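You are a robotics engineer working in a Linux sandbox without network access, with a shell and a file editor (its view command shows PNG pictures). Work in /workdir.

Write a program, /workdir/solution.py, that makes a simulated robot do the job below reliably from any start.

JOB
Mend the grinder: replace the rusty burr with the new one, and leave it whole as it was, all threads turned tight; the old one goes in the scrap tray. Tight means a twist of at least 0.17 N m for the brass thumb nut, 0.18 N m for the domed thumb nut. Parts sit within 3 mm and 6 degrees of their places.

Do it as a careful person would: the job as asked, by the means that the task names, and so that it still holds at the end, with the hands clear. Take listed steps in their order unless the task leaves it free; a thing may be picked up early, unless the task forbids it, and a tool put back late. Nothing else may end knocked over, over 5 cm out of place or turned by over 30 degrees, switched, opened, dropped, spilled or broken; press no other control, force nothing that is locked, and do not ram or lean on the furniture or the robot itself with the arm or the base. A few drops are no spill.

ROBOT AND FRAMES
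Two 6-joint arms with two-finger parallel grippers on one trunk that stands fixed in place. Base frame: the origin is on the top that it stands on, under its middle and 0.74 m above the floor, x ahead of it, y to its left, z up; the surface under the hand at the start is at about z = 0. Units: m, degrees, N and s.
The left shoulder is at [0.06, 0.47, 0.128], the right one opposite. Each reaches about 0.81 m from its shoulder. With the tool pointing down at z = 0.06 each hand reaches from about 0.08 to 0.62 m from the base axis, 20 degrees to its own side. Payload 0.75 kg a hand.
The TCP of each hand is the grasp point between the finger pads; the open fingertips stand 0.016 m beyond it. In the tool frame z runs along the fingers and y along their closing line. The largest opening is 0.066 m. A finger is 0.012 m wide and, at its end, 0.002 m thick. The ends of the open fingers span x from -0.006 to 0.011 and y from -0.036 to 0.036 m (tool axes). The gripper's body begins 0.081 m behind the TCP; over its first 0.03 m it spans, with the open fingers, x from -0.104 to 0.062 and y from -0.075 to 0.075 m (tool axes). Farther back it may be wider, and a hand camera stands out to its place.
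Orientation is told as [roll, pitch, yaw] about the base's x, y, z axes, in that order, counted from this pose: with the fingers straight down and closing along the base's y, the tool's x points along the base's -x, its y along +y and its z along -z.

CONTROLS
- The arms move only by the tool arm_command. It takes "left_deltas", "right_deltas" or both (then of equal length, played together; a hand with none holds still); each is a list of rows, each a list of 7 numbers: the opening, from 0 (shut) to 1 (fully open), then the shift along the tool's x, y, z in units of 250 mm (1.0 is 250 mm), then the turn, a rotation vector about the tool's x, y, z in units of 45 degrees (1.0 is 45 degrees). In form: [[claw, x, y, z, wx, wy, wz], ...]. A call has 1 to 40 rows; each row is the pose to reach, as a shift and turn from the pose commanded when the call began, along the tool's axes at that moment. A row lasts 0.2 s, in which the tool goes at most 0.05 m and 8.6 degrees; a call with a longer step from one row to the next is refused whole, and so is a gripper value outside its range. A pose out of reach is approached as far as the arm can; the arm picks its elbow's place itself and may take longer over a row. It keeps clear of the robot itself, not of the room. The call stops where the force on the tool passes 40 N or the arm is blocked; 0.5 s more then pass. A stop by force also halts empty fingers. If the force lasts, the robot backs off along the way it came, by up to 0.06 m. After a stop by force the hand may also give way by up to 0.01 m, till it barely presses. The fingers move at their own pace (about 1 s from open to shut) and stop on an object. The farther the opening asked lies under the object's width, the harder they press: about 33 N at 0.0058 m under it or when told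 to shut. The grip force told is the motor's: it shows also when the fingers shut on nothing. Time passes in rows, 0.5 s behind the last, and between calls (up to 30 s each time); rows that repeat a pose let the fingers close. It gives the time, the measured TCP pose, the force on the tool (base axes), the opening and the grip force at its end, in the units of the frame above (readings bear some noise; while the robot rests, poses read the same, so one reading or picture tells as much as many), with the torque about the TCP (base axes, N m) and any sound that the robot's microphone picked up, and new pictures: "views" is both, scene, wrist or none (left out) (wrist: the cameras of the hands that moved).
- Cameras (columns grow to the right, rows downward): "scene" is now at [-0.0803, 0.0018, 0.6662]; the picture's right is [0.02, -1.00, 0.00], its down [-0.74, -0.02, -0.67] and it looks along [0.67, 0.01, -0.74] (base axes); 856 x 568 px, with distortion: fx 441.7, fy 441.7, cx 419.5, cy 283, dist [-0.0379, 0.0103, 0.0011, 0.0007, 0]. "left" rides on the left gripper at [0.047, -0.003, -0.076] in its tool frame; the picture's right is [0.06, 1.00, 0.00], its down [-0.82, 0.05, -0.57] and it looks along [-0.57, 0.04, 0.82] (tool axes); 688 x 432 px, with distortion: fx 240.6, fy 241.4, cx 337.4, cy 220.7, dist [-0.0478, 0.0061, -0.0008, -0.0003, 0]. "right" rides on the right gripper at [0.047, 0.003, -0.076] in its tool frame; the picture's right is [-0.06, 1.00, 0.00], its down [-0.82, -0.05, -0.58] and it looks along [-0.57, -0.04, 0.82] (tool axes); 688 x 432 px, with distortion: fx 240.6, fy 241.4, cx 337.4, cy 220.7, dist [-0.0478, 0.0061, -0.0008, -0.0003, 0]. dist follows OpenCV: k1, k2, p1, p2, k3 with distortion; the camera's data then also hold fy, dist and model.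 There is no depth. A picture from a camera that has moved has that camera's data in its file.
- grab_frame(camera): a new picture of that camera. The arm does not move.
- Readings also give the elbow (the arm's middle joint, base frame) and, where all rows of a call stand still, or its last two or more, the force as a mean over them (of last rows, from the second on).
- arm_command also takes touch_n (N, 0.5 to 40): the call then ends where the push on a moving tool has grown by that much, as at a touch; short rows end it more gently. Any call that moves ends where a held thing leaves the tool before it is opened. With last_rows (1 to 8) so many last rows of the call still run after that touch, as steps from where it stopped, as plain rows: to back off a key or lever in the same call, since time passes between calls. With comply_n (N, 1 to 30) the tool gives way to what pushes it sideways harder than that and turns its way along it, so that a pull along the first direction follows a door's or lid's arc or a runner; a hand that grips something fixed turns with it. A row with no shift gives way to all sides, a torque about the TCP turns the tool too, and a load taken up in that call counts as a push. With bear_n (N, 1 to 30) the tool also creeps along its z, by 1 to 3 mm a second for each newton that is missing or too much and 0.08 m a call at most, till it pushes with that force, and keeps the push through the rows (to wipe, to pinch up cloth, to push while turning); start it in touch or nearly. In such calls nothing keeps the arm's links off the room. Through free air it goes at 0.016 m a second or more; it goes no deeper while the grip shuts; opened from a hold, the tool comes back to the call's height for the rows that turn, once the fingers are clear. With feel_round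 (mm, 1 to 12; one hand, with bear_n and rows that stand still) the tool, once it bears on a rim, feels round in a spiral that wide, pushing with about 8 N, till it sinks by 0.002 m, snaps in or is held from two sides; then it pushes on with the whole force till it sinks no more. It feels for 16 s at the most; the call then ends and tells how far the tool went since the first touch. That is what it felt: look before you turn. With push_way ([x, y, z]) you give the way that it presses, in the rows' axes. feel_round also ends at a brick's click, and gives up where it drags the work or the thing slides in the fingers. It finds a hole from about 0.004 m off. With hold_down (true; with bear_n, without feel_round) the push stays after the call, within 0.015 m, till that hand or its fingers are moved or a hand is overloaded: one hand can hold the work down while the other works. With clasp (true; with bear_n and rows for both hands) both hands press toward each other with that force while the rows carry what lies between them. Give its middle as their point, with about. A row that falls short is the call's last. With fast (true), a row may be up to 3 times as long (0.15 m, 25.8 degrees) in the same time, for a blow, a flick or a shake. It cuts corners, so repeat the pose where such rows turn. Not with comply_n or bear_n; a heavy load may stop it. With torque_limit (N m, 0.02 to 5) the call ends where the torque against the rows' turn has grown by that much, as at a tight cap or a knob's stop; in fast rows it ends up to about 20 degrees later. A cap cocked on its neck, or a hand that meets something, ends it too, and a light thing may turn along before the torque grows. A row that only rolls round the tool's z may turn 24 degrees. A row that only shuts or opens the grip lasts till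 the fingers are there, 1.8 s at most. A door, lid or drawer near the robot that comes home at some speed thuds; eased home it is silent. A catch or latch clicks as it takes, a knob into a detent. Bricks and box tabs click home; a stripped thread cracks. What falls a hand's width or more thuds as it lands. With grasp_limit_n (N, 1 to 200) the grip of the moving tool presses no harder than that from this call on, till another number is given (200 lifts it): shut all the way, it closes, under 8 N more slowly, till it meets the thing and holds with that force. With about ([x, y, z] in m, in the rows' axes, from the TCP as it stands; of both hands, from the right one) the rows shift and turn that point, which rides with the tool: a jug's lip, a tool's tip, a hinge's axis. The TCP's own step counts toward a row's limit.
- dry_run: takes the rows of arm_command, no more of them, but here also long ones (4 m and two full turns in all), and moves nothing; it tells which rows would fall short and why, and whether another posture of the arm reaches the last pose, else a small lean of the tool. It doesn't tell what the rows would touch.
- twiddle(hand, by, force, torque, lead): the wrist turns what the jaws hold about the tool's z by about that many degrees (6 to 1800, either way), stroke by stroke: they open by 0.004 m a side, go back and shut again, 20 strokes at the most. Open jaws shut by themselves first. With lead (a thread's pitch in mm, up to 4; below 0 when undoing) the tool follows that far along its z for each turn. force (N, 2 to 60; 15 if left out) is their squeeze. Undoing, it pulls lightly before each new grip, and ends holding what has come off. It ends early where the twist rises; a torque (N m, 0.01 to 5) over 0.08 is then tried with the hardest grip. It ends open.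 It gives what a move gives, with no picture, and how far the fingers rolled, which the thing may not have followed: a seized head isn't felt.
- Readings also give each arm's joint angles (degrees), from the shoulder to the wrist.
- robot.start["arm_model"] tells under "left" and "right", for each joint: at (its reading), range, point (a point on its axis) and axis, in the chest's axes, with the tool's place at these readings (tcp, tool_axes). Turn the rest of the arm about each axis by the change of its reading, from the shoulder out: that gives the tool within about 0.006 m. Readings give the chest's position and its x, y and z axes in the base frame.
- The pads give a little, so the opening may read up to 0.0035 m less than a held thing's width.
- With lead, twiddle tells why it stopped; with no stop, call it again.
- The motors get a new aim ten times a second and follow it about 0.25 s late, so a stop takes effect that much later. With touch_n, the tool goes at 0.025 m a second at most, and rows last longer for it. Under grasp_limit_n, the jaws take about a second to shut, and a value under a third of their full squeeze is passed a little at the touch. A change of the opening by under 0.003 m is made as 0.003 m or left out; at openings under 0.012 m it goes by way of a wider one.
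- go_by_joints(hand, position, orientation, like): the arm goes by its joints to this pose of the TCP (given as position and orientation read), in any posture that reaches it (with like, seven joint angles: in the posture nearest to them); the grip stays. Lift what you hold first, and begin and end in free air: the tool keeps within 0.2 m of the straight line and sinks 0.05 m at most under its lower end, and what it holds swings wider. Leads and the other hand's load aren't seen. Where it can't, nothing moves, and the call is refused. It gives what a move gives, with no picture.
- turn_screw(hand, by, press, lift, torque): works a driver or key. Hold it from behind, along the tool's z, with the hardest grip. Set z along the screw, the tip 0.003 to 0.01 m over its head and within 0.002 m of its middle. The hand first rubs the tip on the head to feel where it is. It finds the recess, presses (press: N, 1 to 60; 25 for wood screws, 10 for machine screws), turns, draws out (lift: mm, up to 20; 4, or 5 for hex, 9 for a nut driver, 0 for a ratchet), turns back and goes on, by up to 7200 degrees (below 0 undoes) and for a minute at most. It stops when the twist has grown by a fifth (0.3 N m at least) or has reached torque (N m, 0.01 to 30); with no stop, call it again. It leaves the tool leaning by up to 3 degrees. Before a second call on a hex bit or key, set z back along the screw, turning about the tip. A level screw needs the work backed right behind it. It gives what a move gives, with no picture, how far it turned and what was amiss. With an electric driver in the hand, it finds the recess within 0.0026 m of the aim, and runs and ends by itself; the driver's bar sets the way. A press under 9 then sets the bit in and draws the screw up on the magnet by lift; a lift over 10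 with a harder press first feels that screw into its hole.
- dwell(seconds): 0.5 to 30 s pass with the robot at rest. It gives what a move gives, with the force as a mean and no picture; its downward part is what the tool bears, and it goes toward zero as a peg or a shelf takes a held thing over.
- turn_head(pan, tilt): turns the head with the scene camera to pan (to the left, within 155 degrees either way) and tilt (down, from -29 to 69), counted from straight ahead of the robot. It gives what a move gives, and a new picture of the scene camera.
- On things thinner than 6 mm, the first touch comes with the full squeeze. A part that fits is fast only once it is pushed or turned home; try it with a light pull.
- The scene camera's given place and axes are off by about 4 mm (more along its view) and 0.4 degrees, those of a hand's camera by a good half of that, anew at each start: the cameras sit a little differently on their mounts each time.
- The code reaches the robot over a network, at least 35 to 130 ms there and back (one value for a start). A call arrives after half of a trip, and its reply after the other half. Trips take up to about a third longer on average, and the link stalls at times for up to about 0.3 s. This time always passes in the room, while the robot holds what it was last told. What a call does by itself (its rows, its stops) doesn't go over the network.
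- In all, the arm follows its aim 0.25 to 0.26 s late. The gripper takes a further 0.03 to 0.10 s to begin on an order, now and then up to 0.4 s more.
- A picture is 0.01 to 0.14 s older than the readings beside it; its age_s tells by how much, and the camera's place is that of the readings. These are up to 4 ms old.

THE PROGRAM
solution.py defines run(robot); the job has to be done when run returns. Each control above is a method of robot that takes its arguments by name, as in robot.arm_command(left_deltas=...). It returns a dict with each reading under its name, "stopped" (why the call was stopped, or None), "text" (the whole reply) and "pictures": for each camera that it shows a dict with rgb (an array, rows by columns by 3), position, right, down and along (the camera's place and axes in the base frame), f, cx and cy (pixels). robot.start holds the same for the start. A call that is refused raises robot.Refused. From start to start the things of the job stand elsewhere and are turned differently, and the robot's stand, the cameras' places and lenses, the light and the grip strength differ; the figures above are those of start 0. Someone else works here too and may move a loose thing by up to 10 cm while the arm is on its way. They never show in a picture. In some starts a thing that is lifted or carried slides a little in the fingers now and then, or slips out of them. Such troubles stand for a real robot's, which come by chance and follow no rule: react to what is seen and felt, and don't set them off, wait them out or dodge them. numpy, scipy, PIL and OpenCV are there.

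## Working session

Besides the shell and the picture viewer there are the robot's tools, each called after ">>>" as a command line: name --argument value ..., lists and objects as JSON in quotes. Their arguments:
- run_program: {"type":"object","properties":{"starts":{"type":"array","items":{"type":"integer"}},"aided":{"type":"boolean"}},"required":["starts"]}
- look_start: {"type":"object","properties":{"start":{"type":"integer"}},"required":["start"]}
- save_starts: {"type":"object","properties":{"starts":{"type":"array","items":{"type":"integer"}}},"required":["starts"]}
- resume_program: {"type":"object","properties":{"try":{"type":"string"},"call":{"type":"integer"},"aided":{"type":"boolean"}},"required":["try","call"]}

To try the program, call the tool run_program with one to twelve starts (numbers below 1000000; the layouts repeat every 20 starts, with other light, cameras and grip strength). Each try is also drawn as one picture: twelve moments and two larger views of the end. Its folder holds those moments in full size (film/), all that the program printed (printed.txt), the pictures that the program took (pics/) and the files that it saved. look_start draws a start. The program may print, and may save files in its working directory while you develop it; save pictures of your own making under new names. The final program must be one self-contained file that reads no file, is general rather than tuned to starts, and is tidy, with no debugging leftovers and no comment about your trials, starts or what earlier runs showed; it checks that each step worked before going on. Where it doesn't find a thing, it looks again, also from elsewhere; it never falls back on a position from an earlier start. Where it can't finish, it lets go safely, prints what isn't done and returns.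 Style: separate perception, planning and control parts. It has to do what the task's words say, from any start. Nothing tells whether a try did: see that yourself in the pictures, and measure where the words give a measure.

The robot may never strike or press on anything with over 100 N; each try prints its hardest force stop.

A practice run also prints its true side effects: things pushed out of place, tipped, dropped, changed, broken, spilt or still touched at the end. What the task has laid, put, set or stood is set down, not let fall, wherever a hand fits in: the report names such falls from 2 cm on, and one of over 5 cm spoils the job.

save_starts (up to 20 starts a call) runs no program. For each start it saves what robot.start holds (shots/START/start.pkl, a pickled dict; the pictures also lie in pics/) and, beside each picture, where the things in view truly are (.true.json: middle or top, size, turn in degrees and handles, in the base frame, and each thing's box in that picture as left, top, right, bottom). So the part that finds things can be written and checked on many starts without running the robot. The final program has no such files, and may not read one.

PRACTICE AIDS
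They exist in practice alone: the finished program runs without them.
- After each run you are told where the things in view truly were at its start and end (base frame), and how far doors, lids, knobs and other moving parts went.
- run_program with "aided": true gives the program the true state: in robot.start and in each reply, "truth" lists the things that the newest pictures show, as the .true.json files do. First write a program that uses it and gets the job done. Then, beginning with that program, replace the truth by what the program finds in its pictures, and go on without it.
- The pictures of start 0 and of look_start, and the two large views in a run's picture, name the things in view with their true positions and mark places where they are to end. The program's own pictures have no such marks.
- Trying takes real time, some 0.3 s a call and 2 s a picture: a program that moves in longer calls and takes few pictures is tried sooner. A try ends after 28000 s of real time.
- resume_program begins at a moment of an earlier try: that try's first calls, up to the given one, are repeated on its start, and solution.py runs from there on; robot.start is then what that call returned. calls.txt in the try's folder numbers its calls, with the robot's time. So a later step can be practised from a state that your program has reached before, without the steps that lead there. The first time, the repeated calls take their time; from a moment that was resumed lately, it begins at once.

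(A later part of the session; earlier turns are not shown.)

>>> run_program --starts '[4]' --aided true

```text
start 4: the program ran to its end; ended at 491 s after 310 calls; force stops 0; side effects: none; picture: runs/007_start4/film.png
truly, at the start (base frame, m): grounds drawer middle [0.271, 0.06, 0.045], turned -90.0 degrees; burr middle [0.352, 0.191, 0.03], turned -55.0 degrees; iron hopper middle [0.295, 0.06, 0.124], turned -90.0 degrees; crank middle [0.295, 0.017, 0.169], turned -90.0 degrees; brass thumb nut middle [0.238, 0.117, 0.109], turned -90.0 degrees; brass thumb nut middle [0.352, 0.003, 0.109], turned -90.0 degrees; domed thumb nut middle [0.295, 0.06, 0.173], turned -90.0 degrees; rusty burr middle [0.295, 0.06, 0.115], turned -90.0 degrees; scrap top [0.28, -0.365, 0.004], turned -90.0 degrees; coffee grinder middle [0.295, 0.06, 0.092], turned -90.0 degrees; grinder parts board middle [0.355, 0.06, 0.006], turned -90.0 degrees; scrap tray middle [0.28, -0.365, 0.011], turned -90.0 degrees; grinder leaflet middle [0.644, 0.061, 0.133], turned -92.0 degrees
truly, at the end (base frame, m): grounds drawer middle [0.272, 0.062, 0.045], turned -89.0 degrees; burr middle [0.352, 0.191, 0.03], turned -55.0 degrees; iron hopper middle [0.296, 0.063, 0.124], turned -89.0 degrees; crank middle [0.299, 0.351, 0.03], turned -91.0 degrees; brass thumb nut middle [0.229, 0.315, 0.02], turned -61.0 degrees; brass thumb nut middle [0.225, 0.363, 0.02], turned -14.0 degrees; domed thumb nut middle [0.199, 0.192, 0.022], turned -159.0 degrees; rusty burr middle [0.295, 0.063, 0.115], turned -89.0 degrees; scrap top [0.28, -0.365, 0.004], turned -90.0 degrees; coffee grinder middle [0.296, 0.062, 0.092], turned -89.0 degrees; grinder parts board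 middle [0.355, 0.06, 0.006], turned -90.0 degrees; scrap tray middle [0.28, -0.365, 0.011], turned -90.0 degrees; grinder leaflet middle [0.644, 0.061, 0.133], turned -92.0 degrees
-5.6] T [-0.33, -0.08, 0.0] w 0.0232 32.7 None
251 pull1680 2.2 t 419.2 [354.7, 6.3, 127.9] [-0.0, -0.3, -9.7] F [-2.5, 6.0, -18.1] T [-0.28, -0.2, 0.0] w 0.0248 32.8 None
254 pull1750 1.4 t 423.5 [355.9, 6.5, 128.3] [-0.1, -0.3, -9.5] F [-1.8, 6.4, -15.0] T [-0.27, -0.12, -0.03] w 0.0242 33.0 None
263 pull1820 0.1 t 432.5 [357.0, 6.3, 125.1] [0.2, 0.2, -9.7] F [-2.5, 6.0, -8.6] T [-0.25, -0.13, 0.01] w 0.0242 33.3 None
272 pull1890 0.8 t 441.7 [355.4, 6.7, 128.1] [0.2, 0.1, -9.9] F [-3.0, 8.1, -13.3] T [-0.22, -0.17, -0.02] w 0.0245 33.0 None
276 pull1960 0.2 t 446.7 [356.6, 6.5, 127.3] [0.4, -0.0, -9.7] F [-4.1, 8.8, -12.4] T [-0.19, -0.21, 0.03] w 0.0248 33.0 None
279 pull2030 1.2 t 451.2 [356.7, 6.8, 126.7] [0.5, 0.1, -9.9] F [-0.2, 5.0, -10.8] T [-0.05, -0.05, 0.02] w 0.0245 32.8 None
282 pull2100 1.1 t 455.5 [356.9, 7.0, 126.7] [0.4, -0.0, -9.8] F [-3.6, 7.4, -13.1] T [-0.22, -0.21, 0.04] w 0.0232 33.1 None
285 pull2170 0.7 t 460.2 [355.3, 7.0, 125.8] [0.5, 0.1, -10.2] F [-0.6, 1.8, -10.1] T [0.07, -0.04, -0.03] w 0.0232 32.7 None
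289 pull2240 0.8 t 465.4 [355.8, 6.3, 128.4] [0.3, 0.1, -10.5] F [-5.2, 9.9, -19.0] T [-0.21, -0.23, 0.0] w 0.0232 33.2 None
293 pull2310 0.5 t 470.6 [354.9, 6.4, 128.7] [0.5, 0.2, -10.3] F [-1.1, 4.5, -10.4] T [-0.06, -0.06, -0.02] w 0.0245 32.8 None
296 pull2380 4.8 t 474.9 [352.6, 5.0, 135.1] [0.1, 0.0, -10.6] F [-1.4, 3.1, -3.5] T [-0.09, -0.09, -0.02] w 0.0248 33.3 None
297 pull2 t 475.7 [352.8, 4.4, 142.6] [-0.1, -0.3, -10.6] F [-3.1, 5.2, -2.9] T [-0.11, -0.09, 0.0] w 0.0248 32.7 None
    true brass thumb nut [0.229, 0.315, 0.02] -61.0 0 [0.012, 0.028]
    true brass thumb nut [0.351, 0.005, 0.131] -25.0 0 [0.123, 0.139]
  loc [-1.0, -2.0, -0.9] [0.04, -0.29, -0.06] 0.68 92 sd [0.2, 0.2, 0.2]
    true brass thumb nut [0.229, 0.315, 0.02] -61.0 0 [0.012, 0.028]
    true brass thumb nut [0.35, 0.005, 0.167] -25.0 1 [0.159, 0.176]
303 above t 482.6 [226.7, 364.0, 49.3] [-0.1, -0.2, -0.0] F [1.0, -0.4, 1.6] T [0.05, 0.09, -0.03] w 0.0245 33.2 None
304 touch t 484.8 [226.2, 363.3, 30.3] [-0.2, -0.3, -0.0] F [1.5, -0.1, 2.5] T [0.04, -0.1, -0.07] w 0.0245 32.4 stopped in row 8 (left hand): the force on the tool changed by as much as was asked; the commanded pose now lies on the row's line, as far along as the tool got
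    true brass thumb nut [0.229, 0.315, 0.02] -61.0 0 [0.012, 0.028]
    true brass thumb nut [0.225, 0.363, 0.02] -14.0 0 [0.012, 0.028]
  loc [0.3, -1.6, 1.4] [0.1, 0.09, -0.25] 0.85 165 sd [0.2, 0.1, 0.2]
```

```bash
cd /workdir/runs; cat $(ls -d * | tail -1)/printed.txt | cut -c1-150 | head -75
```

```text
mount left [0.6, -1.3, 0.7] 0.95
mount right [0.5, -4.9, 1.2] 0.9571428571428572
  loc [-0.6, -0.8, 3.0] [-0.92, -0.09, 1.23] 0.93 257 sd [0.2, 0.2, 0.2]
  loc [-0.7, -0.4, -0.3] [0.09, 0.01, -0.09] 0.8 163 sd [0.1, 0.1, 0.1]
17 st320 t 27.7 [293.5, 59.3, 180.9] [-0.2, 0.3, -139.9] F [0.2, -0.7, 1.6] T [0.07, 0.04, -0.04] w 0.0381 0.1 None
24 st640 t 41.3 [294.9, 60.5, 182.1] [-0.3, 0.3, -139.5] F [1.9, -2.2, 0.1] T [0.16, 0.05, -0.01] w 0.0381 0.0 None
25 st960 t 50.2 [295.1, 59.8, 183.5] [0.1, -0.2, -139.7] F [1.7, -1.9, 0.4] T [0.11, 0.02, 0.02] w 0.0381 0.0 None
26 st1280 t 59.2 [295.5, 59.5, 184.4] [0.1, -0.6, -139.5] F [4.0, -6.2, 2.2] T [0.12, 0.06, 0.02] w 0.0378 0.1 None
27 st1600 t 68.1 [295.7, 59.7, 184.8] [0.1, -0.6, -139.4] F [2.6, -5.5, 1.6] T [-0.03, 0.08, 0.01] w 0.0381 0.1 None
28 st1920 t 77.2 [295.8, 59.7, 185.3] [0.1, -0.6, -139.5] F [2.0, -2.1, -0.2] T [-0.05, 0.0, 0.01] w 0.0378 0.1 None
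29 st2240 t 86.2 [295.9, 59.7, 186.0] [0.1, -0.6, -139.1] F [1.9, -3.2, 0.9] T [0.0, 0.04, -0.01] w 0.0381 0.0 None
31 pull2400 1.1 t 89.8 [294.6, 60.2, 187.4] [-0.3, 0.1, 20.1] F [-0.1, -0.5, -4.9] T [-0.15, -0.09, -0.01] w 0.0251 33.3 None
34 pull2560 3.0 t 95.9 [294.5, 61.1, 189.7] [-0.1, 0.1, 20.1] F [-2.3, 3.4, -2.4] T [-0.1, -0.12, -0.01] w 0.027 33.1 None
35 pull2 t 96.7 [294.1, 61.2, 194.9] [-0.2, 0.1, 20.1] F [-2.1, 3.6, -3.2] T [-0.13, -0.15, 0.01] w 0.027 33.3 None
    true domed thumb nut [0.294, 0.061, 0.188] -95.0 1 [0.177, 0.198]
  loc [-0.4, -0.1, 0.6] [-0.05, 0.06, 0.09] 0.8 184 sd [0.2, 0.1, 0.2]
    true crank [0.295, 0.015, 0.163] -89.0 10 [0.137, 0.19]
    true domed thumb nut [0.296, 0.059, 0.218] -95.0 1 [0.207, 0.228]
41 above t 102.8 [230.1, 263.0, 93.0] [-0.4, -0.6, 0.0] F [0.3, 0.3, -0.1] T [-0.08, -0.07, -0.02] w 0.0 24.5 stopped in row 6 (left hand): the held t
42 touch t 105.4 [231.4, 261.5, 66.4] [-0.7, -0.9, 0.1] F [0.8, -0.7, 1.4] T [0.08, 0.11, -0.01] w 0.0 24.5 None
    true domed thumb nut [0.199, 0.192, 0.022] -159.0 0 [0.012, 0.033]
  loc [0.0, -0.1, -0.3] [0.03, -0.05, -0.03] 0.89 225 sd [0.1, 0.1, 0.1]
    true crank [0.295, 0.015, 0.163] -89.0 10 [0.137, 0.19]
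  loc [0.3, 0.2, -0.4] [0.07, -0.07, -0.05] 0.95 198 sd [0.1, 0.1, 0.2]
    true crank [0.295, 0.015, 0.163] -89.0 10 [0.137, 0.19]
  loc [-0.3, -0.0, -0.0] [-0.0, -0.05, -0.09] 0.88 129 sd [0.1, 0.1, 0.1]
65 crank t 126.4 [294.9, 59.9, 171.9] [0.3, 0.2, -90.0] F [-2.5, 6.2, 0.1] T [-0.1, -0.02, -0.02] w 0.0177 33.4 None
  loc [-0.0, 0.0, -0.1] [-0.03, 0.01, 0.01] 0.89 102 sd [0.1, 0.1, 0.1]
    true crank [0.295, 0.015, 0.163] -90.0 10 [0.137, 0.19]
67 lifted t 128.8 [294.4, 59.8, 206.3] [0.3, 0.1, -90.2] F [-3.0, 6.0, -4.9] T [-0.1, -0.09, -0.04] w 0.0177 33.3 None
  loc [0.1, 0.0, 0.2] [0.01, -0.01, 0.09] 0.82 138 sd [0.1, 0.1, 0.2]
    true crank [0.295, 0.015, 0.198] -90.0 10 [0.171, 0.225]
71 above t 134.7 [299.9, 392.0, 49.6] [0.2, -0.9, -90.2] F [0.5, -0.1, 0.8] T [0.08, 0.11, 0.04] w 0.0177 33.0 None
72 touch t 137.1 [300.0, 393.4, 30.5] [0.5, -1.2, -90.1] F [1.8, 0.6, 1.6] T [-0.18, -0.06, -0.02] w 0.0177 33.0 stopped in row 9 (left hand): the for
    true crank [0.3, 0.351, 0.03] -91.0 0 [0.012, 0.048]
  loc [0.1, -0.3, 0.2] [-0.09, 0.03, 0.04] 0.86 208 sd [0.1, 0.1, 0.1]
  loc [-0.0, 0.6, -0.4] [0.08, -0.05, -0.1] 0.93 194 sd [0.1, 0.1, 0.1]
  loc [-0.1, -0.6, 0.4] [-0.06, 0.03, -0.0] 0.64 121 sd [0.2, 0.2, 0.2]
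  loc [-0.0, -0.5, -0.5] [0.01, 0.01, -0.17] 0.74 150 sd [0.2, 0.1, 0.2]
  loc [-0.2, -0.1, 0.2] [-0.01, 0.01, -0.01] 0.59 105 sd [0.1, 0.1, 0.1]
93 st280 t 166.9 [239.1, 116.5, 120.4] [0.3, 0.5, -79.7] F [-0.5, 0.3, 0.9] T [0.1, 0.07, -0.01] w 0.0338 0.0 None
94 st560 t 178.2 [239.3, 116.5, 120.4] [0.3, 0.6, -79.7] F [-0.7, 2.6, -0.6] T [0.09, 0.06, 0.03] w 0.0338 0.1 None
100 st840 t 193.5 [237.1, 118.3, 123.6] [0.0, 0.1, -79.5] F [2.0, -3.8, -0.2] T [0.07, 0.08, 0.01] w 0.0344 0.1 None
107 st1120 t 209.6 [237.9, 115.2, 123.7] [-0.5, -0.0, -79.8] F [0.2, -0.6, -0.1] T [0.08, 0.0, 0.02] w 0.0338 0.1 None
114 st1400 t 225.6 [239.0, 119.7, 122.2] [0.4, 0.4, -79.4] F [0.1, -2.6, -0.2] T [-0.11, -0.05, 0.05] w 0.0344 0.1 None
122 pull1470 0.1 t 232.8 [237.8, 117.1, 125.7] [-0.0, 0.1, -10.7] F [0.8, -4.0, -12.6] T [-0.11, -0.18, 0.02] w 0.0232 32.9 None
129 pull1540 -0.0 t 240.2 [238.2, 117.0, 125.8] [0.1, -0.4, -10.4] F [3.2, -5.6, -8.2] T [-0.15, -0.2, -0.05] w 0.0248 32.8 None
132 pull1610 -0.0 t 244.5 [237.4, 117.1, 126.3] [0.2, -0.3, -10.3] F [2.2, -2.1, -12.5] T [-0.14, -0.1, 0.0] w 0.0232 33.2 None
140 pull1680 -0.0 t 252.7 [237.9, 117.2, 125.9] [0.1, -0.1, -10.2] F [1.7, -2.0, -12.0] T [-0.28, -0.12, -0.02] w 0.0248 33.3 None
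143 pull1750 0.1 t 256.9 [237.4, 117.3, 126.1] [0.2, 0.1, -9.7] F [1.4, -4.1, -9.6] T [-0.22, -0.12, 0.0] w 0.0232 33.2 None
146 pull1820 0.1 t 261.3 [237.6, 117.3, 126.3] [0.2, 0.0, -10.0] F [1.2, -3.0, -7.4] T [-0.39, -0.08, -0.06] w 0.0248 33.0 None
152 pull1890 0.1 t 268.3 [237.9, 117.2, 126.3] [0.3, 0.5, -10.1] F [-1.2, 1.0, -10.6] T [-0.2, -0.12, 0.01] w 0.0232 33.4 None
160 pull1960 -0.0 t 276.5 [238.2, 117.4, 125.7] [-0.2, -0.1, -10.8] F [4.6, -8.7, -11.3] T [-0.11, -0.23, -0.01] w 0.0248 32.8 None
163 pull2030 0.0 t 280.8 [236.7, 117.1, 127.0] [-0.2, -0.1, -10.7] F [3.5, -7.2, -5.9] T [-0.1, -0.11, -0.01] w 0.0232 33.2 None
171 pull2100 0.1 t 289.2 [238.6, 117.0, 126.5] [0.4, 0.1, -10.3] F [-0.4, 3.6, -9.2] T [-0.32, -0.12, -0.04] w 0.0248 33.3 None
179 pull2170 -0.0 t 297.3 [237.4, 117.3, 125.8] [0.1, 0.0, -9.9] F [3.3, -4.8, -9.5] T [-0.23, -0.07, 0.01] w 0.0232 33.3 None
182 pull2240 2.9 t 301.8 [237.3, 118.3, 129.5] [0.1, 0.2, -9.9] F [1.6, -2.1, -2.2] T [-0.17, -0.04, 0.01] w 0.0248 32.9 None
183 pull2 t 302.6 [236.6, 119.9, 133.2] [0.5, 0.5, -9.9] F [0.6, -0.9, -2.7] T [-0.13, -0.04, 0.0] w 0.0248 32.0 None
    true brass thumb nut [0.237, 0.12, 0.122] -71.0 1 [0.113, 0.13]
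    true brass thumb nut [0.352, 0.003, 0.109] -90.0 0 [0.101, 0.117]
  loc [0.7, 0.4, 0.8] [0.03, 0.29, 0.1] 0.87 160 sd [0.2, 0.1, 0.2]
    true brass thumb nut [0.237, 0.118, 0.151] -71.0 1 [0.143, 0.159]
    true brass thumb nut [0.352, 0.003, 0.109] -90.0 0 [0.101, 0.117]
189 above t 308.3 [230.9, 314.6, 50.5] [-0.1, -0.2, 0.4] F [0.8, -0.2, 1.4] T [0.09, 0.07, -0.04] w 0.0248 33.2 None
190 touch t 310.4 [230.3, 314.8, 32.6] [-0.2, -0.3, 0.4] F [2.3, -0.9, 0.1] T [-0.02, -0.04, 0.03] w 0.0248 33.8 stopped in row 8 (left hand): the for
    true brass thumb nut [0.229, 0.315, 0.02] -61.0 0 [0.012, 0.028]
    true brass thumb nut [0.352, 0.003, 0.109] -90.0 0 [0.101, 0.117]
  loc [-0.7, -0.6, 0.3] [-0.02, -0.14, 0.42] 0.89 147 sd [0.1, 0.1, 0.3]
  loc [0.3, 0.8, -1.3] [0.09, -0.13, -0.06] 0.76 102 sd [0.1, 0.1, 0.1]
  loc [-0.1, -0.2, -0.2] [0.02, -0.03, 0.01] 0.71 80 sd [0.1, 0.1, 0.2]
202 st280 t 331.9 [352.9, 4.0, 121.7] [0.0, -0.3, -79.8] F [0.7, -0.4, -1.5] T [-0.13, -0.02, 0.01] w 0.0338 0.0 None
209 st560 t 347.4 [352.3, 1.9, 118.2] [0.2, 0.4, -80.0] F [-2.8, 3.3, -0.7] T [-0.08, -0.05, 0.02] w 0.0338 0.1 None
213 st840 t 361.3 [352.4, 3.1, 125.1] [-0.1, -0.1, -79.9] F [-2.4, 2.3, -1.7] T [-0.08, -0.1, -0.01] w 0.0338 0.1 None
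220 st1120 t 377.3 [353.3, 2.8, 124.8] [0.1, -0.4, -79.5] F [0.5, -1.1, 1.0] T [0.06, -0.01, -0.01] w 0.0338 0.1 None
227 st1400 t 393.1 [351.0, 4.2, 122.7] [-0.0, 0.3, -79.4] F [-3.4, 6.2, -1.8] T [-0.08, -0.07, -0.04] w 0.0338 0.0 None
```

```bash
cd /workdir; ls; ls dev runs; wc -l dev/*.py; cat dev/p0_head.py dev/p1_shapes.py dev/parts_dev.py
```

```text
dev
pics
runs
shots
solution.py
start0
tab.py
dev:
C1.pkl
ba1.py
ba2.py
base.py
devlog.py
dv.py
e1.py
e2.py
e3.py
e4.py
e5.py
fit.py
kin.py
left_stack.npy
mk.sh
p0_head.py
p1_shapes.py
p2_fit.py
p4_arm.py
parts_dev.py
right_stack.npy
vis.py

runs:
002_start4
003_start4
004_start4
005_start4
006_start24
006_start25
006_start27
006_start29
007_start4
   35 dev/ba1.py
   52 dev/ba2.py
   28 dev/base.py
   62 dev/devlog.py
   30 dev/dv.py
   24 dev/e1.py
   20 dev/e2.py
   24 dev/e3.py
   23 dev/e4.py
   33 dev/e5.py
   43 dev/fit.py
   19 dev/kin.py
   89 dev/p0_head.py
  117 dev/p1_shapes.py
  141 dev/p2_fit.py
  158 dev/p4_arm.py
    7 dev/parts_dev.py
   51 dev/vis.py
  956 total
"""Mend a coffee grinder: strip it, swap the rusty burr for the new one, and build it up again.

Lengths are in metres and angles in degrees unless a name says otherwise; poses are 4 x 4 matrices.
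"""
import cv2
import numpy as np
from scipy.spatial.transform import Rotation

# ======================================================================================
# Geometry
# ======================================================================================

UP = np.array([0.0, 0.0, 1.0])
TOOL_DOWN = np.diag([-1.0, 1.0, -1.0])


class Trouble(Exception):
    """A step did not work and could not be made good."""


def turn(rotvec):
    return cv2.Rodrigues(np.radians(np.asarray(rotvec, float)))[0]


def turn_of(matrix):
    return Rotation.from_matrix(matrix[:3, :3]).as_rotvec(degrees=True)


def pose(position=(0, 0, 0), axes=None):
    result = np.eye(4)
    result[:3, 3] = position
    if axes is not None:
        result[:3, :3] = axes
    return result


def upright(x, y, z, yaw=0.0):
    return pose((x, y, z), turn([0, 0, yaw]))


def shifted(frame, shift):
    return pose(frame[:3, 3] + shift, frame[:3, :3])


def inverse(frame):
    return pose(-frame[:3, :3].T @ frame[:3, 3], frame[:3, :3].T)


def carry(frame, points):
    return np.asarray(points, float) @ frame[:3, :3].T + frame[:3, 3]


def nudged(frame, step):
    """The frame shifted by step[:3] and turned about its origin by step[3:], both in outer axes."""
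    return pose(frame[:3, 3] + step[:3], turn(step[3:]) @ frame[:3, :3])


def difference(frame, origin):
    """The step that nudges origin onto frame."""
    return np.r_[frame[:3, 3] - origin[:3, 3], turn_of(frame[:3, :3] @ origin[:3, :3].T)]


def nearest_axes(matrix):
    u, _, v = np.linalg.svd(np.asarray(matrix, float))
    return u @ v


def yaw_of(frame):
    return np.degrees(np.arctan2(frame[1, 0] - frame[0, 1], frame[0, 0] + frame[1, 1]))


def tilt_of(frame):
    return np.degrees(np.arccos(np.clip(frame[2, 2], -1, 1)))


def wrap(angle, period=360.0):
    return (angle + period / 2) % period - period / 2


def tool_axes(yaw, lean=0.0):
    """Fingers down, turned by yaw, then leaned about their closing line toward the camera's side."""
    return turn([0, 0, yaw]) @ turn([0, -lean, 0]) @ TOOL_DOWN


def spread(shift, angle):
    """Covariance of a step from its standard deviations, each one number or three."""
    return np.diag(np.r_[np.broadcast_to(shift, 3), np.broadcast_to(angle, 3)] ** 2)


# ======================================================================================
# Shapes of the parts and of the fingers
# ======================================================================================
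# An outline is an array of samples: point, tangent, polarity. It runs anticlockwise round what it
# bounds; the polarity is 1 where the outside is brighter, -1 where it is darker, and 0 for either.

def segment(a, b, count, polarity=0):
    a, b = np.asarray(a, float), np.asarray(b, float)
    along = (np.arange(count)[:, None] + 0.5) / count
    return np.c_[a + along * (b - a), np.tile((b - a) / np.linalg.norm(b - a), (count, 1)), np.full(count, polarity)]


def circle(radius, z, count, polarity=0, x=0.0, y=0.0):
    angle = np.linspace(0, 2 * np.pi, count, endpoint=False)
    cos, sin, zero = np.cos(angle), np.sin(angle), np.zeros(count)
    return np.c_[x + radius * cos, y + radius * sin, zero + z, -sin, cos, zero, zero + polarity]


def rectangle(half_x, half_y, z, count, polarity=0, x=0.0, y=0.0):
    corners = [(x + i * half_x, y + j * half_y, z) for i, j in ((1, 1), (-1, 1), (-1, -1), (1, -1))]
    return np.vstack([segment(corners[i], corners[(i + 1) % 4], count, polarity) for i in range(4)])


class Round:
    """An upright cylinder."""

    def __init__(self, radius, low, high, x=0.0, y=0.0):
        self.radius, self.low, self.high, self.middle = radius, low, high, np.array([x, y])

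    def clearance(self, points):
        side = np.linalg.norm(points[..., :2] - self.middle, axis=-1) - self.radius
        return _outside(side, np.maximum(self.low - points[..., 2], points[..., 2] - self.high))


class Block:
    """An upright box."""

    def __init__(self, half_x, half_y, low, high, x=0.0, y=0.0):
        self.half, self.low, self.high, self.middle = np.array([half_x, half_y]), low, high, np.array([x, y])

    def clearance(self, points):
        beyond = np.abs(points[..., :2] - self.middle) - self.half
        side = _outside(beyond[..., 0], beyond[..., 1])
        return _outside(side, np.maximum(self.low - points[..., 2], points[..., 2] - self.high))


def _outside(a, b):
    return np.hypot(np.maximum(a, 0), np.maximum(b, 0)) + np.minimum(np.maximum(a, b), 0)


class Shape:
    """Edges that a camera can see, and solids that hide things and stand in the hand's way."""

    def __init__(self, edges, solids=()):
        self.edges, self.solids = edges, solids

    def outline(self, eye):
        edges = np.vstack(self.edges(eye) if callable(self.edges) else self.edges)
        return edges[~self.hides(eye, edges[:, :3], -0.0004)]

    def hides(self, eye, points, margin=0.001):
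        hidden = np.zeros(len(points), bool)
        ray = eye - points
        rise = np.where(np.abs(ray[:, 2]) < 1e-6, 1e-6, ray[:, 2])
        for solid in self.solids:
            ends = np.clip((np.array([[solid.low], [solid.high]]) - points[:, 2]) / rise, 0, 1)
            stops = ends[0] + np.linspace(0.03, 0.97, 7)[:, None] * (ends[1] - ends[0])
            hidden |= ((solid.clearance(points + stops[..., None] * ray) < margin) & (stops > 0.005)).any(0)
        return hidden

    def clearance(self, points):
        return np.min([solid.clearance(points) for solid in self.solids], 0)


class Group:
    """Several (shape, pose) pairs that are fitted as one rigid body."""

    def __init__(self, members):
        self.members = members

    def outline(self, eye):
        pieces = []
        for index, (shape, frame) in enumerate(self.members):
            edges = placed(frame, shape.outline(carry(inverse(frame), eye)))
            for other, where in self.members[:index] + self.members[index + 1:]:
                back = inverse(where)
                edges = edges[~other.hides(carry(back, eye), carry(back, edges[:, :3]))]
            pieces.append(edges)
        return np.vstack(pieces)


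def finger_shape(width):
    """The outline of both fingers as the hand's camera sees them, in the tool frame."""
    lines = []
    for side in (1, -1):
        y = side * width / 2
        front, back = np.array([0.0080, y, 0.01535]), np.array([-0.00164, y, 0.01535])
        inner, outer = np.array([-0.0160, y + side * 0.0040, -0.024]), np.array([0.0141, y + side * 0.0146, -0.014])
        corner = front + [0, side * 0.0025, 0]
        for a, b, count in ((back + 0.04 * (inner - back), back + 1.4 * (inner - back), 30),
                            (front + 0.15 * (back - front), back + 0.15 * (front - back), 10),
                            (corner + 1.3 * (outer - corner), corner + 0.05 * (outer - corner), 30)):
            lines.append(segment(a, b, count, 1) if side > 0 else segment(b, a, count, 1))
    return Shape(lines)


def finger_hulls(width):
    """Corners of convex lumps that enclose the fingers, in the tool frame."""
    hulls = []
    for side in (1, -1):
        tip = [(0.008, 0, 0.016), (0.008, 0.0025, 0.016), (-0.002, 0, 0.016), (-0.002, 0.0025, 0.016),
               (0.019, 0.025, -0.040), (0.019, 0.004, -0.040), (-0.022, 0.005, -0.040), (-0.022, 0.025, -0.040)]
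        root = [(x, y, z) for x in (0.027, -0.028) for y in (0.005, 0.032) for z in (-0.036, -0.056)]
        hulls += [np.array([(x, side * (y + width / 2), z) for x, y, z in lump]) for lump in (tip, root)]
    return hulls


BOARD = Shape([rectangle(0.16, 0.36, 0.0, 50, -1)])
BODY = Shape([rectangle(0.0742, 0.0742, 0.085, 36, 1)], [Block(0.08, 0.08, 0, 0.008), Block(0.069, 0.069, 0.008, 0.08), Block(0.074, 0.074, 0.079, 0.085), Round(0.005, 0.085, 0.16)])
HOPPER = Shape([circle(0.0435, 0.049, 60, 1)], [Round(0.011, 0.04, 0.054), Block(0.006,0.044,0.044,0.049)])
HOPPER_OUT = Shape([np.zeros((0,7))], [Round(0.04,0.025,0.049)])
BRASS = Shape([circle(0.0129, 0.016, 28, -1)], [Round(0.0125, 0, 0.016)])
DOME = Shape([np.zeros((0,7))], [Round(0.014, 0, 0.02)])
CRANK = Shape([np.zeros((0,7))], [Round(0.0095, 0, 0.012), Block(0.007, 0.045, 0.007, 0.012, 0, -0.045), Round(0.0125, 0.012, 0.036, 0, -0.083)])
```

```bash
cd /workdir; cat dev/p2_fit.py dev/p4_arm.py
```

```text
# ======================================================================================
# Perception: pictures and outline fitting
# ======================================================================================

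class View:
    """A picture with its camera; frame is the camera's pose (right, down, along)."""

    def __init__(self, picture):
        self.rgb = np.asarray(picture["rgb"])
        self.image = cv2.GaussianBlur(self.rgb.astype(np.float32), (0, 0), 0.6)
        axes = nearest_axes(np.array([picture["right"], picture["down"], picture["along"]]).T)
        self.frame = pose(picture["position"], axes)
        self.focal = np.array([picture["f"], picture.get("fy", picture["f"])], float)
        self.centre = np.array([picture["cx"], picture["cy"]], float)
        self.dist = np.array(picture.get("dist", np.zeros(5)), float)
        self.covered = np.zeros(self.rgb.shape[:2], bool)

    @property
    def eye(self):
        return self.frame[:3, 3]

    def project(self, points):
        local = (np.asarray(points, float) - self.eye) @ self.frame[:3, :3]
        depth = np.maximum(local[..., 2], 1e-4)
        x, y = local[..., 0] / depth, local[..., 1] / depth
        rr = np.minimum(x * x + y * y, 5.0)
        k1, k2, p1, p2, k3 = self.dist
        gain = 1 + rr * (k1 + rr * (k2 + rr * k3))
        bent = np.stack([x * gain + 2 * p1 * x * y + p2 * (rr + 2 * x * x),
                         y * gain + p1 * (rr + 2 * y * y) + 2 * p2 * x * y], -1)
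        return np.clip(bent * self.focal + self.centre, -3e4, 3e4)

    def rays(self, pixels):
        matrix = np.array([[self.focal[0], 0, self.centre[0]], [0, self.focal[1], self.centre[1]], [0, 0, 1]])
        flat = cv2.undistortPoints(np.asarray(pixels, float).reshape(-1, 1, 2), matrix, self.dist).reshape(-1, 2)
        return np.c_[flat, np.ones(len(flat))] @ self.frame[:3, :3].T

    def on_level(self, pixels, z):
        rays = self.rays(pixels)
        return self.eye + rays * ((z - self.eye[2]) / rays[:, 2])[:, None]

    def sees(self, pixels, border=4):
        height, width = self.covered.shape
        u, v = pixels[..., 0], pixels[..., 1]
        inside = (u > border) & (u < width - 1 - border) & (v > border) & (v < height - 1 - border)
        return inside & ~self.covered[np.clip(v.astype(int), 0, height - 1), np.clip(u.astype(int), 0, width - 1)]

    def sample(self, pixels):
        pixels = pixels.astype(np.float32)
        return cv2.remap(self.image, pixels[..., 0], pixels[..., 1], cv2.INTER_CUBIC,
                         borderMode=cv2.BORDER_REPLICATE)


def find_edges(view, outline, reach):
    """Looks across each sample of an outline for the edge; gives its pixel, the normal and whether it is there."""
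    points, tangents, polarity = outline[:, :3], outline[:, 3:6], outline[:, 6]
    pixels = view.project(points)
    along = view.project(points + 1e-4 * tangents) - pixels
    along /= np.linalg.norm(along, axis=1)[:, None] + 1e-12
    normal = np.c_[-along[:, 1], along[:, 0]]
    pitch = 0.25 if reach <= 3 else 0.5
    span = int(round(1 / pitch))
    offsets = np.arange(-reach - 1, reach + 1 + pitch / 2, pitch)
    across = pixels[:, None] + offsets[None, :, None] * normal[:, None]
    profile = sum(view.sample(across + side * along[:, None]) for side in (-1, 0, 1)) / 3
    change = profile[:, span:] - profile[:, :-span]
    offsets = (offsets[span:] + offsets[:-span]) / 2
    strength = np.where(change.sum(2) * polarity[:, None] < 0, 0, np.linalg.norm(change, axis=2))
    best = np.argmax(strength * (1 - 0.3 * np.abs(offsets) / reach), 1)
    peak = strength[np.arange(len(best)), best]
    weight = np.clip(strength - 0.6 * peak[:, None], 0, None) * (np.abs(offsets - offsets[best][:, None]) < 1.6)
    offset = (weight * offsets).sum(1) / (weight.sum(1) + 1e-9)
    return pixels + offset[:, None] * normal, normal, (peak > 5) & (np.abs(offset) < reach)


def placed(frame, outline):
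    return np.c_[carry(frame, outline[:, :3]), outline[:, 3:6] @ frame[:3, :3].T, outline[:, 6:]]


def visible(view, points, obstacles=()):
    """Which points lie in the picture, with neither the fingers nor a (shape, pose) of obstacles before them."""
    seen = view.sees(view.project(points)) & ((points - view.eye) @ view.frame[:3, 2] > 0.02)
    for shape, frame in obstacles:
        back = inverse(frame)
        seen &= ~shape.hides(carry(back, view.eye), carry(back, points))
    return seen


class Match:
    """The result of an outline fit: pose, its covariance, and the share and number of samples that agree."""

    def __init__(self, frame, covariance, share=0.0, count=0):
        self.frame, self.covariance, self.share, self.count = frame, covariance, share, count


def fit_outline(views, shape, expected, prior, start=None, obstacles=(), reaches=(5, 3, 2, 1.5)):
    """Moves a shape from its expected pose, held by a prior covariance, till its outline lies on the edges."""
    frame = expected if start is None else start
    stiffness = np.linalg.inv(prior)
    match = Match(frame, prior)
    for reach in reaches:
        local, targets, normals, found, used = [], [], [], [], []
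        for view in views:
            outline = shape.outline(carry(inverse(frame), view.eye))
            outline = outline[visible(view, carry(frame, outline[:, :3]), obstacles)]
            if len(outline):
                edges = find_edges(view, placed(frame, outline), reach)
                for store, item in zip((used, local, targets, normals, found), (view, outline[:, :3], *edges)):
                    store.append(item)
        if sum(len(item) for item in local) < 8:
            return Match(frame, prior)
        found = np.concatenate(found)

        def misfit(trial):
            return np.concatenate([((view.project(carry(trial, points)) - target) * normal).sum(1)
                                   for view, points, target, normal in zip(used, local, targets, normals)])

        probes = np.diag([1e-5] * 3 + [1e-2] * 3)
        base = misfit(frame)
        slope = np.stack([(misfit(nudged(frame, probe)) - base) / probe.sum() for probe in probes], 1)
        drift, step = difference(frame, expected), np.zeros(6)
        for scale in (reach / 2, reach / 3, reach / 4, reach / 5, reach / 5):
            weight = found / (1 + ((base + slope @ step) / scale) ** 2) ** 2 / max(0.6, reach / 2) ** 2
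            information = slope.T @ (slope * weight[:, None]) + stiffness
            step = -np.linalg.solve(information, slope.T @ (weight * base) + stiffness @ drift)
        frame = nudged(frame, step)
        agree = found & (np.abs(base + slope @ step) < 0.7)
        match = Match(frame, np.linalg.inv(information), agree.mean(), int(agree.sum()))
    return match


def search_outline(views, shape, expected, prior, obstacles=(), tries=25, reach=10):
    """Fits an outline from many first guesses drawn from the prior, and gives the fit that agrees best."""
    draws = np.random.default_rng(0).multivariate_normal(np.zeros(6), prior, tries)
    draws[0] = 0
    stages = [stage for stage in (10, 10, 7, 5, 3, 2) if stage <= reach]
    rough = [fit_outline(views, shape, expected, prior, nudged(expected, draw), obstacles, stages) for draw in draws]
    best = max(rough, key=lambda match: match.count * match.share)
    return fit_outline(views, shape, expected, prior, best.frame, obstacles, (2, 2, 1.5))


# ======================================================================================
# Control: the arms
# ======================================================================================

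FULL_OPENING = 0.066


class Chain:
    """The kinematics of one arm."""

    def __init__(self, reading, side):
        model = reading["arm_model"][side]
        chest = pose(reading["chest position"], nearest_axes(np.array(reading["chest axes"]).T))
        self.used = [i for i, axis in enumerate(model["axis"]) if np.linalg.norm(axis) > 0.5]
        self.zero = np.array(model["at"])[self.used]
        self.limits = np.array(model["range"])[self.used]
        self.points = carry(chest, np.array(model["point"])[self.used])
        self.axes = np.array(model["axis"])[self.used] @ chest[:3, :3].T
        self.axes /= np.linalg.norm(self.axes, axis=1)[:, None]
        self.tool = chest @ pose(model["tcp"], nearest_axes(np.array(model["tool_axes"]).T))

    def forward(self, joints):
        """The tool's pose, and its step for one degree of each joint."""
        motion, points, axes = np.eye(4), [], []
        for point, axis, angle in zip(self.points, self.axes, joints - self.zero):
            points.append(carry(motion, point))
            axes.append(motion[:3, :3] @ axis)
            axes_now = turn(axis * angle)
            motion = motion @ pose(point - axes_now @ point, axes_now)
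        tool = motion @ self.tool
        return tool, np.vstack([np.radians(np.cross(axes, tool[:3, 3] - np.array(points))).T, np.array(axes).T])

    def solve(self, target, joints):
        """Joint angles near the given ones that reach the target, or None."""
        joints, scale = np.array(joints, float), np.array([200.0] * 3 + [1.0] * 3)
        for _ in range(40):
            tool, jacobian = self.forward(joints)
            miss = difference(target, tool) * scale
            if np.abs(miss).max() < 0.005:
                return joints
            jacobian = jacobian * scale[:, None]
            step = np.linalg.solve(jacobian.T @ jacobian + 1e-4 * np.eye(6), jacobian.T @ miss)
            joints += step * min(1.0, 25 / np.abs(step).max())
            joints[2] = max(joints[2], self.limits[2, 0] + 8)
        return None


class Arm:
    """One arm. Its true pose is the read one, put right by joint offsets that are learnt from pictures."""

    def __init__(self, rig, side):
        self.rig, self.side = rig, side
        self.chain = Chain(rig.reading, side)
        self.offsets, self.doubt = np.zeros(6), np.eye(6) * 2.0 ** 2
        self.fixed_at = self.joints
        self.opening = min(1.0, self.width / FULL_OPENING)
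        self.mount = inverse(self.read_pose) @ View(rig.reading["pictures"][side]).frame

    def read(self, name):
        return self.rig.reading[self.side + "_" + name]

    @property
    def joints(self):
        return np.array(self.read("joint angles"))[self.chain.used]

    @property
    def width(self):
        return self.read("grip_width")

    @property
    def read_pose(self):
        axes = Rotation.from_euler("xyz", self.read("orientation"), degrees=True).as_matrix() @ TOOL_DOWN
        return pose(self.read("position"), axes)

    @property
    def pose(self):
        joints = self.joints
        return self.chain.forward(joints + self.offsets)[0] @ inverse(self.chain.forward(joints)[0]) @ self.read_pose

    def uncertainty(self):
        """Covariance of the joint offsets, grown by the way travelled since they were last seen."""
        travel = np.linalg.norm((self.joints - self.fixed_at) * [1, 1, 1, 1, 1, 0.3])
        return self.doubt + np.eye(6) * min(0.08 + 0.01 * travel, 0.5) ** 2

    def pose_doubt(self):
        jacobian = self.chain.forward(self.joints + self.offsets)[1]
        return jacobian @ self.uncertainty() @ jacobian.T + spread(0.0005, 0.1)

    def correct(self, seen, covariance):
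        """Takes up a pose of the tool that a picture gave."""
        jacobian = self.chain.forward(self.joints + self.offsets)[1]
        doubt = self.uncertainty()
        for _ in range(3):
            gain = doubt @ jacobian.T @ np.linalg.inv(jacobian @ doubt @ jacobian.T + spread(0.00005, 0.02))
            self.offsets = self.offsets + gain @ difference(seen, self.pose)
        self.doubt = doubt - gain @ jacobian @ doubt + gain @ covariance @ gain.T
        self.fixed_at = self.joints

    def send(self, steps, **options):
        """Plays steps (shift and turn from the commanded pose, in base axes)."""
        axes = self.pose[:3, :3]
        rows = [[float(value) for value in (self.opening, *(step[:3] @ axes / 0.25), *(step[3:] @ axes / 45))]
                for step in np.atleast_2d(steps)]
        return self.rig.call("arm_command", **{self.side + "_deltas": rows}, **options)

    def step(self, step, pace=0.03, rest=0, **options):
        """One straight step, in rows of at most pace."""
        step = np.asarray(step, float)
        count = int(np.clip(np.ceil(max(np.linalg.norm(step[:3]) / pace, np.linalg.norm(step[3:]) / 8.4)), 1, 40 - rest))
        return self.send([step * min(i, count) / count for i in range(1, count + rest + 1)], **options)

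    def go(self, target, pace=0.03, **options):
        return self.step(difference(target, self.pose), pace, **options)

    def settle(self, target, side=0.0007, height=0.0015, angle=0.7, tries=12):
        """Closes in on a pose in free air by small steps."""
        for attempt in range(tries):
            miss = difference(target, self.pose)
            if np.hypot(*miss[:2]) < side and abs(miss[2]) < height and np.linalg.norm(miss[3:]) < angle:
                return True
            self.step(miss * (1.0 if np.linalg.norm(miss[:3]) > 0.006 else 0.85), 0.02)
        return False

    def set_opening(self, width, **options):
        self.opening = float(np.clip(width / FULL_OPENING, 0, 1))
        return self.send(np.zeros(6), **options)

    def picture(self):
        view = View(self.rig.grab(self.side))
        self.attach(view)
        return view

    def attach(self, view):
        """Sets a picture's camera pose from the arm's, and marks what the fingers cover."""
        view.frame = self.mount
        covered = np.zeros(view.covered.shape, np.uint8)
        for hull in finger_hulls(self.width):
            cv2.fillConvexPoly(covered, cv2.convexHull(view.project(hull).astype(np.int32)), 1)
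        view.covered = cv2.dilate(covered, np.ones((7, 7), np.uint8)) > 0
        view.frame = self.pose @ self.mount


class Rig:
    """The robot with its newest readings."""

    def __init__(self, robot):
        self.robot, self.reading = robot, dict(robot.start)
        self.arms = {side: Arm(self, side) for side in ("left", "right")}

    def call(self, name, **arguments):
        reply = getattr(self.robot, name)(**arguments)
        self.reading.update(reply)
        return reply

    def grab(self, camera):
        return self.robot.grab_frame(camera=camera)["pictures"][camera]
```

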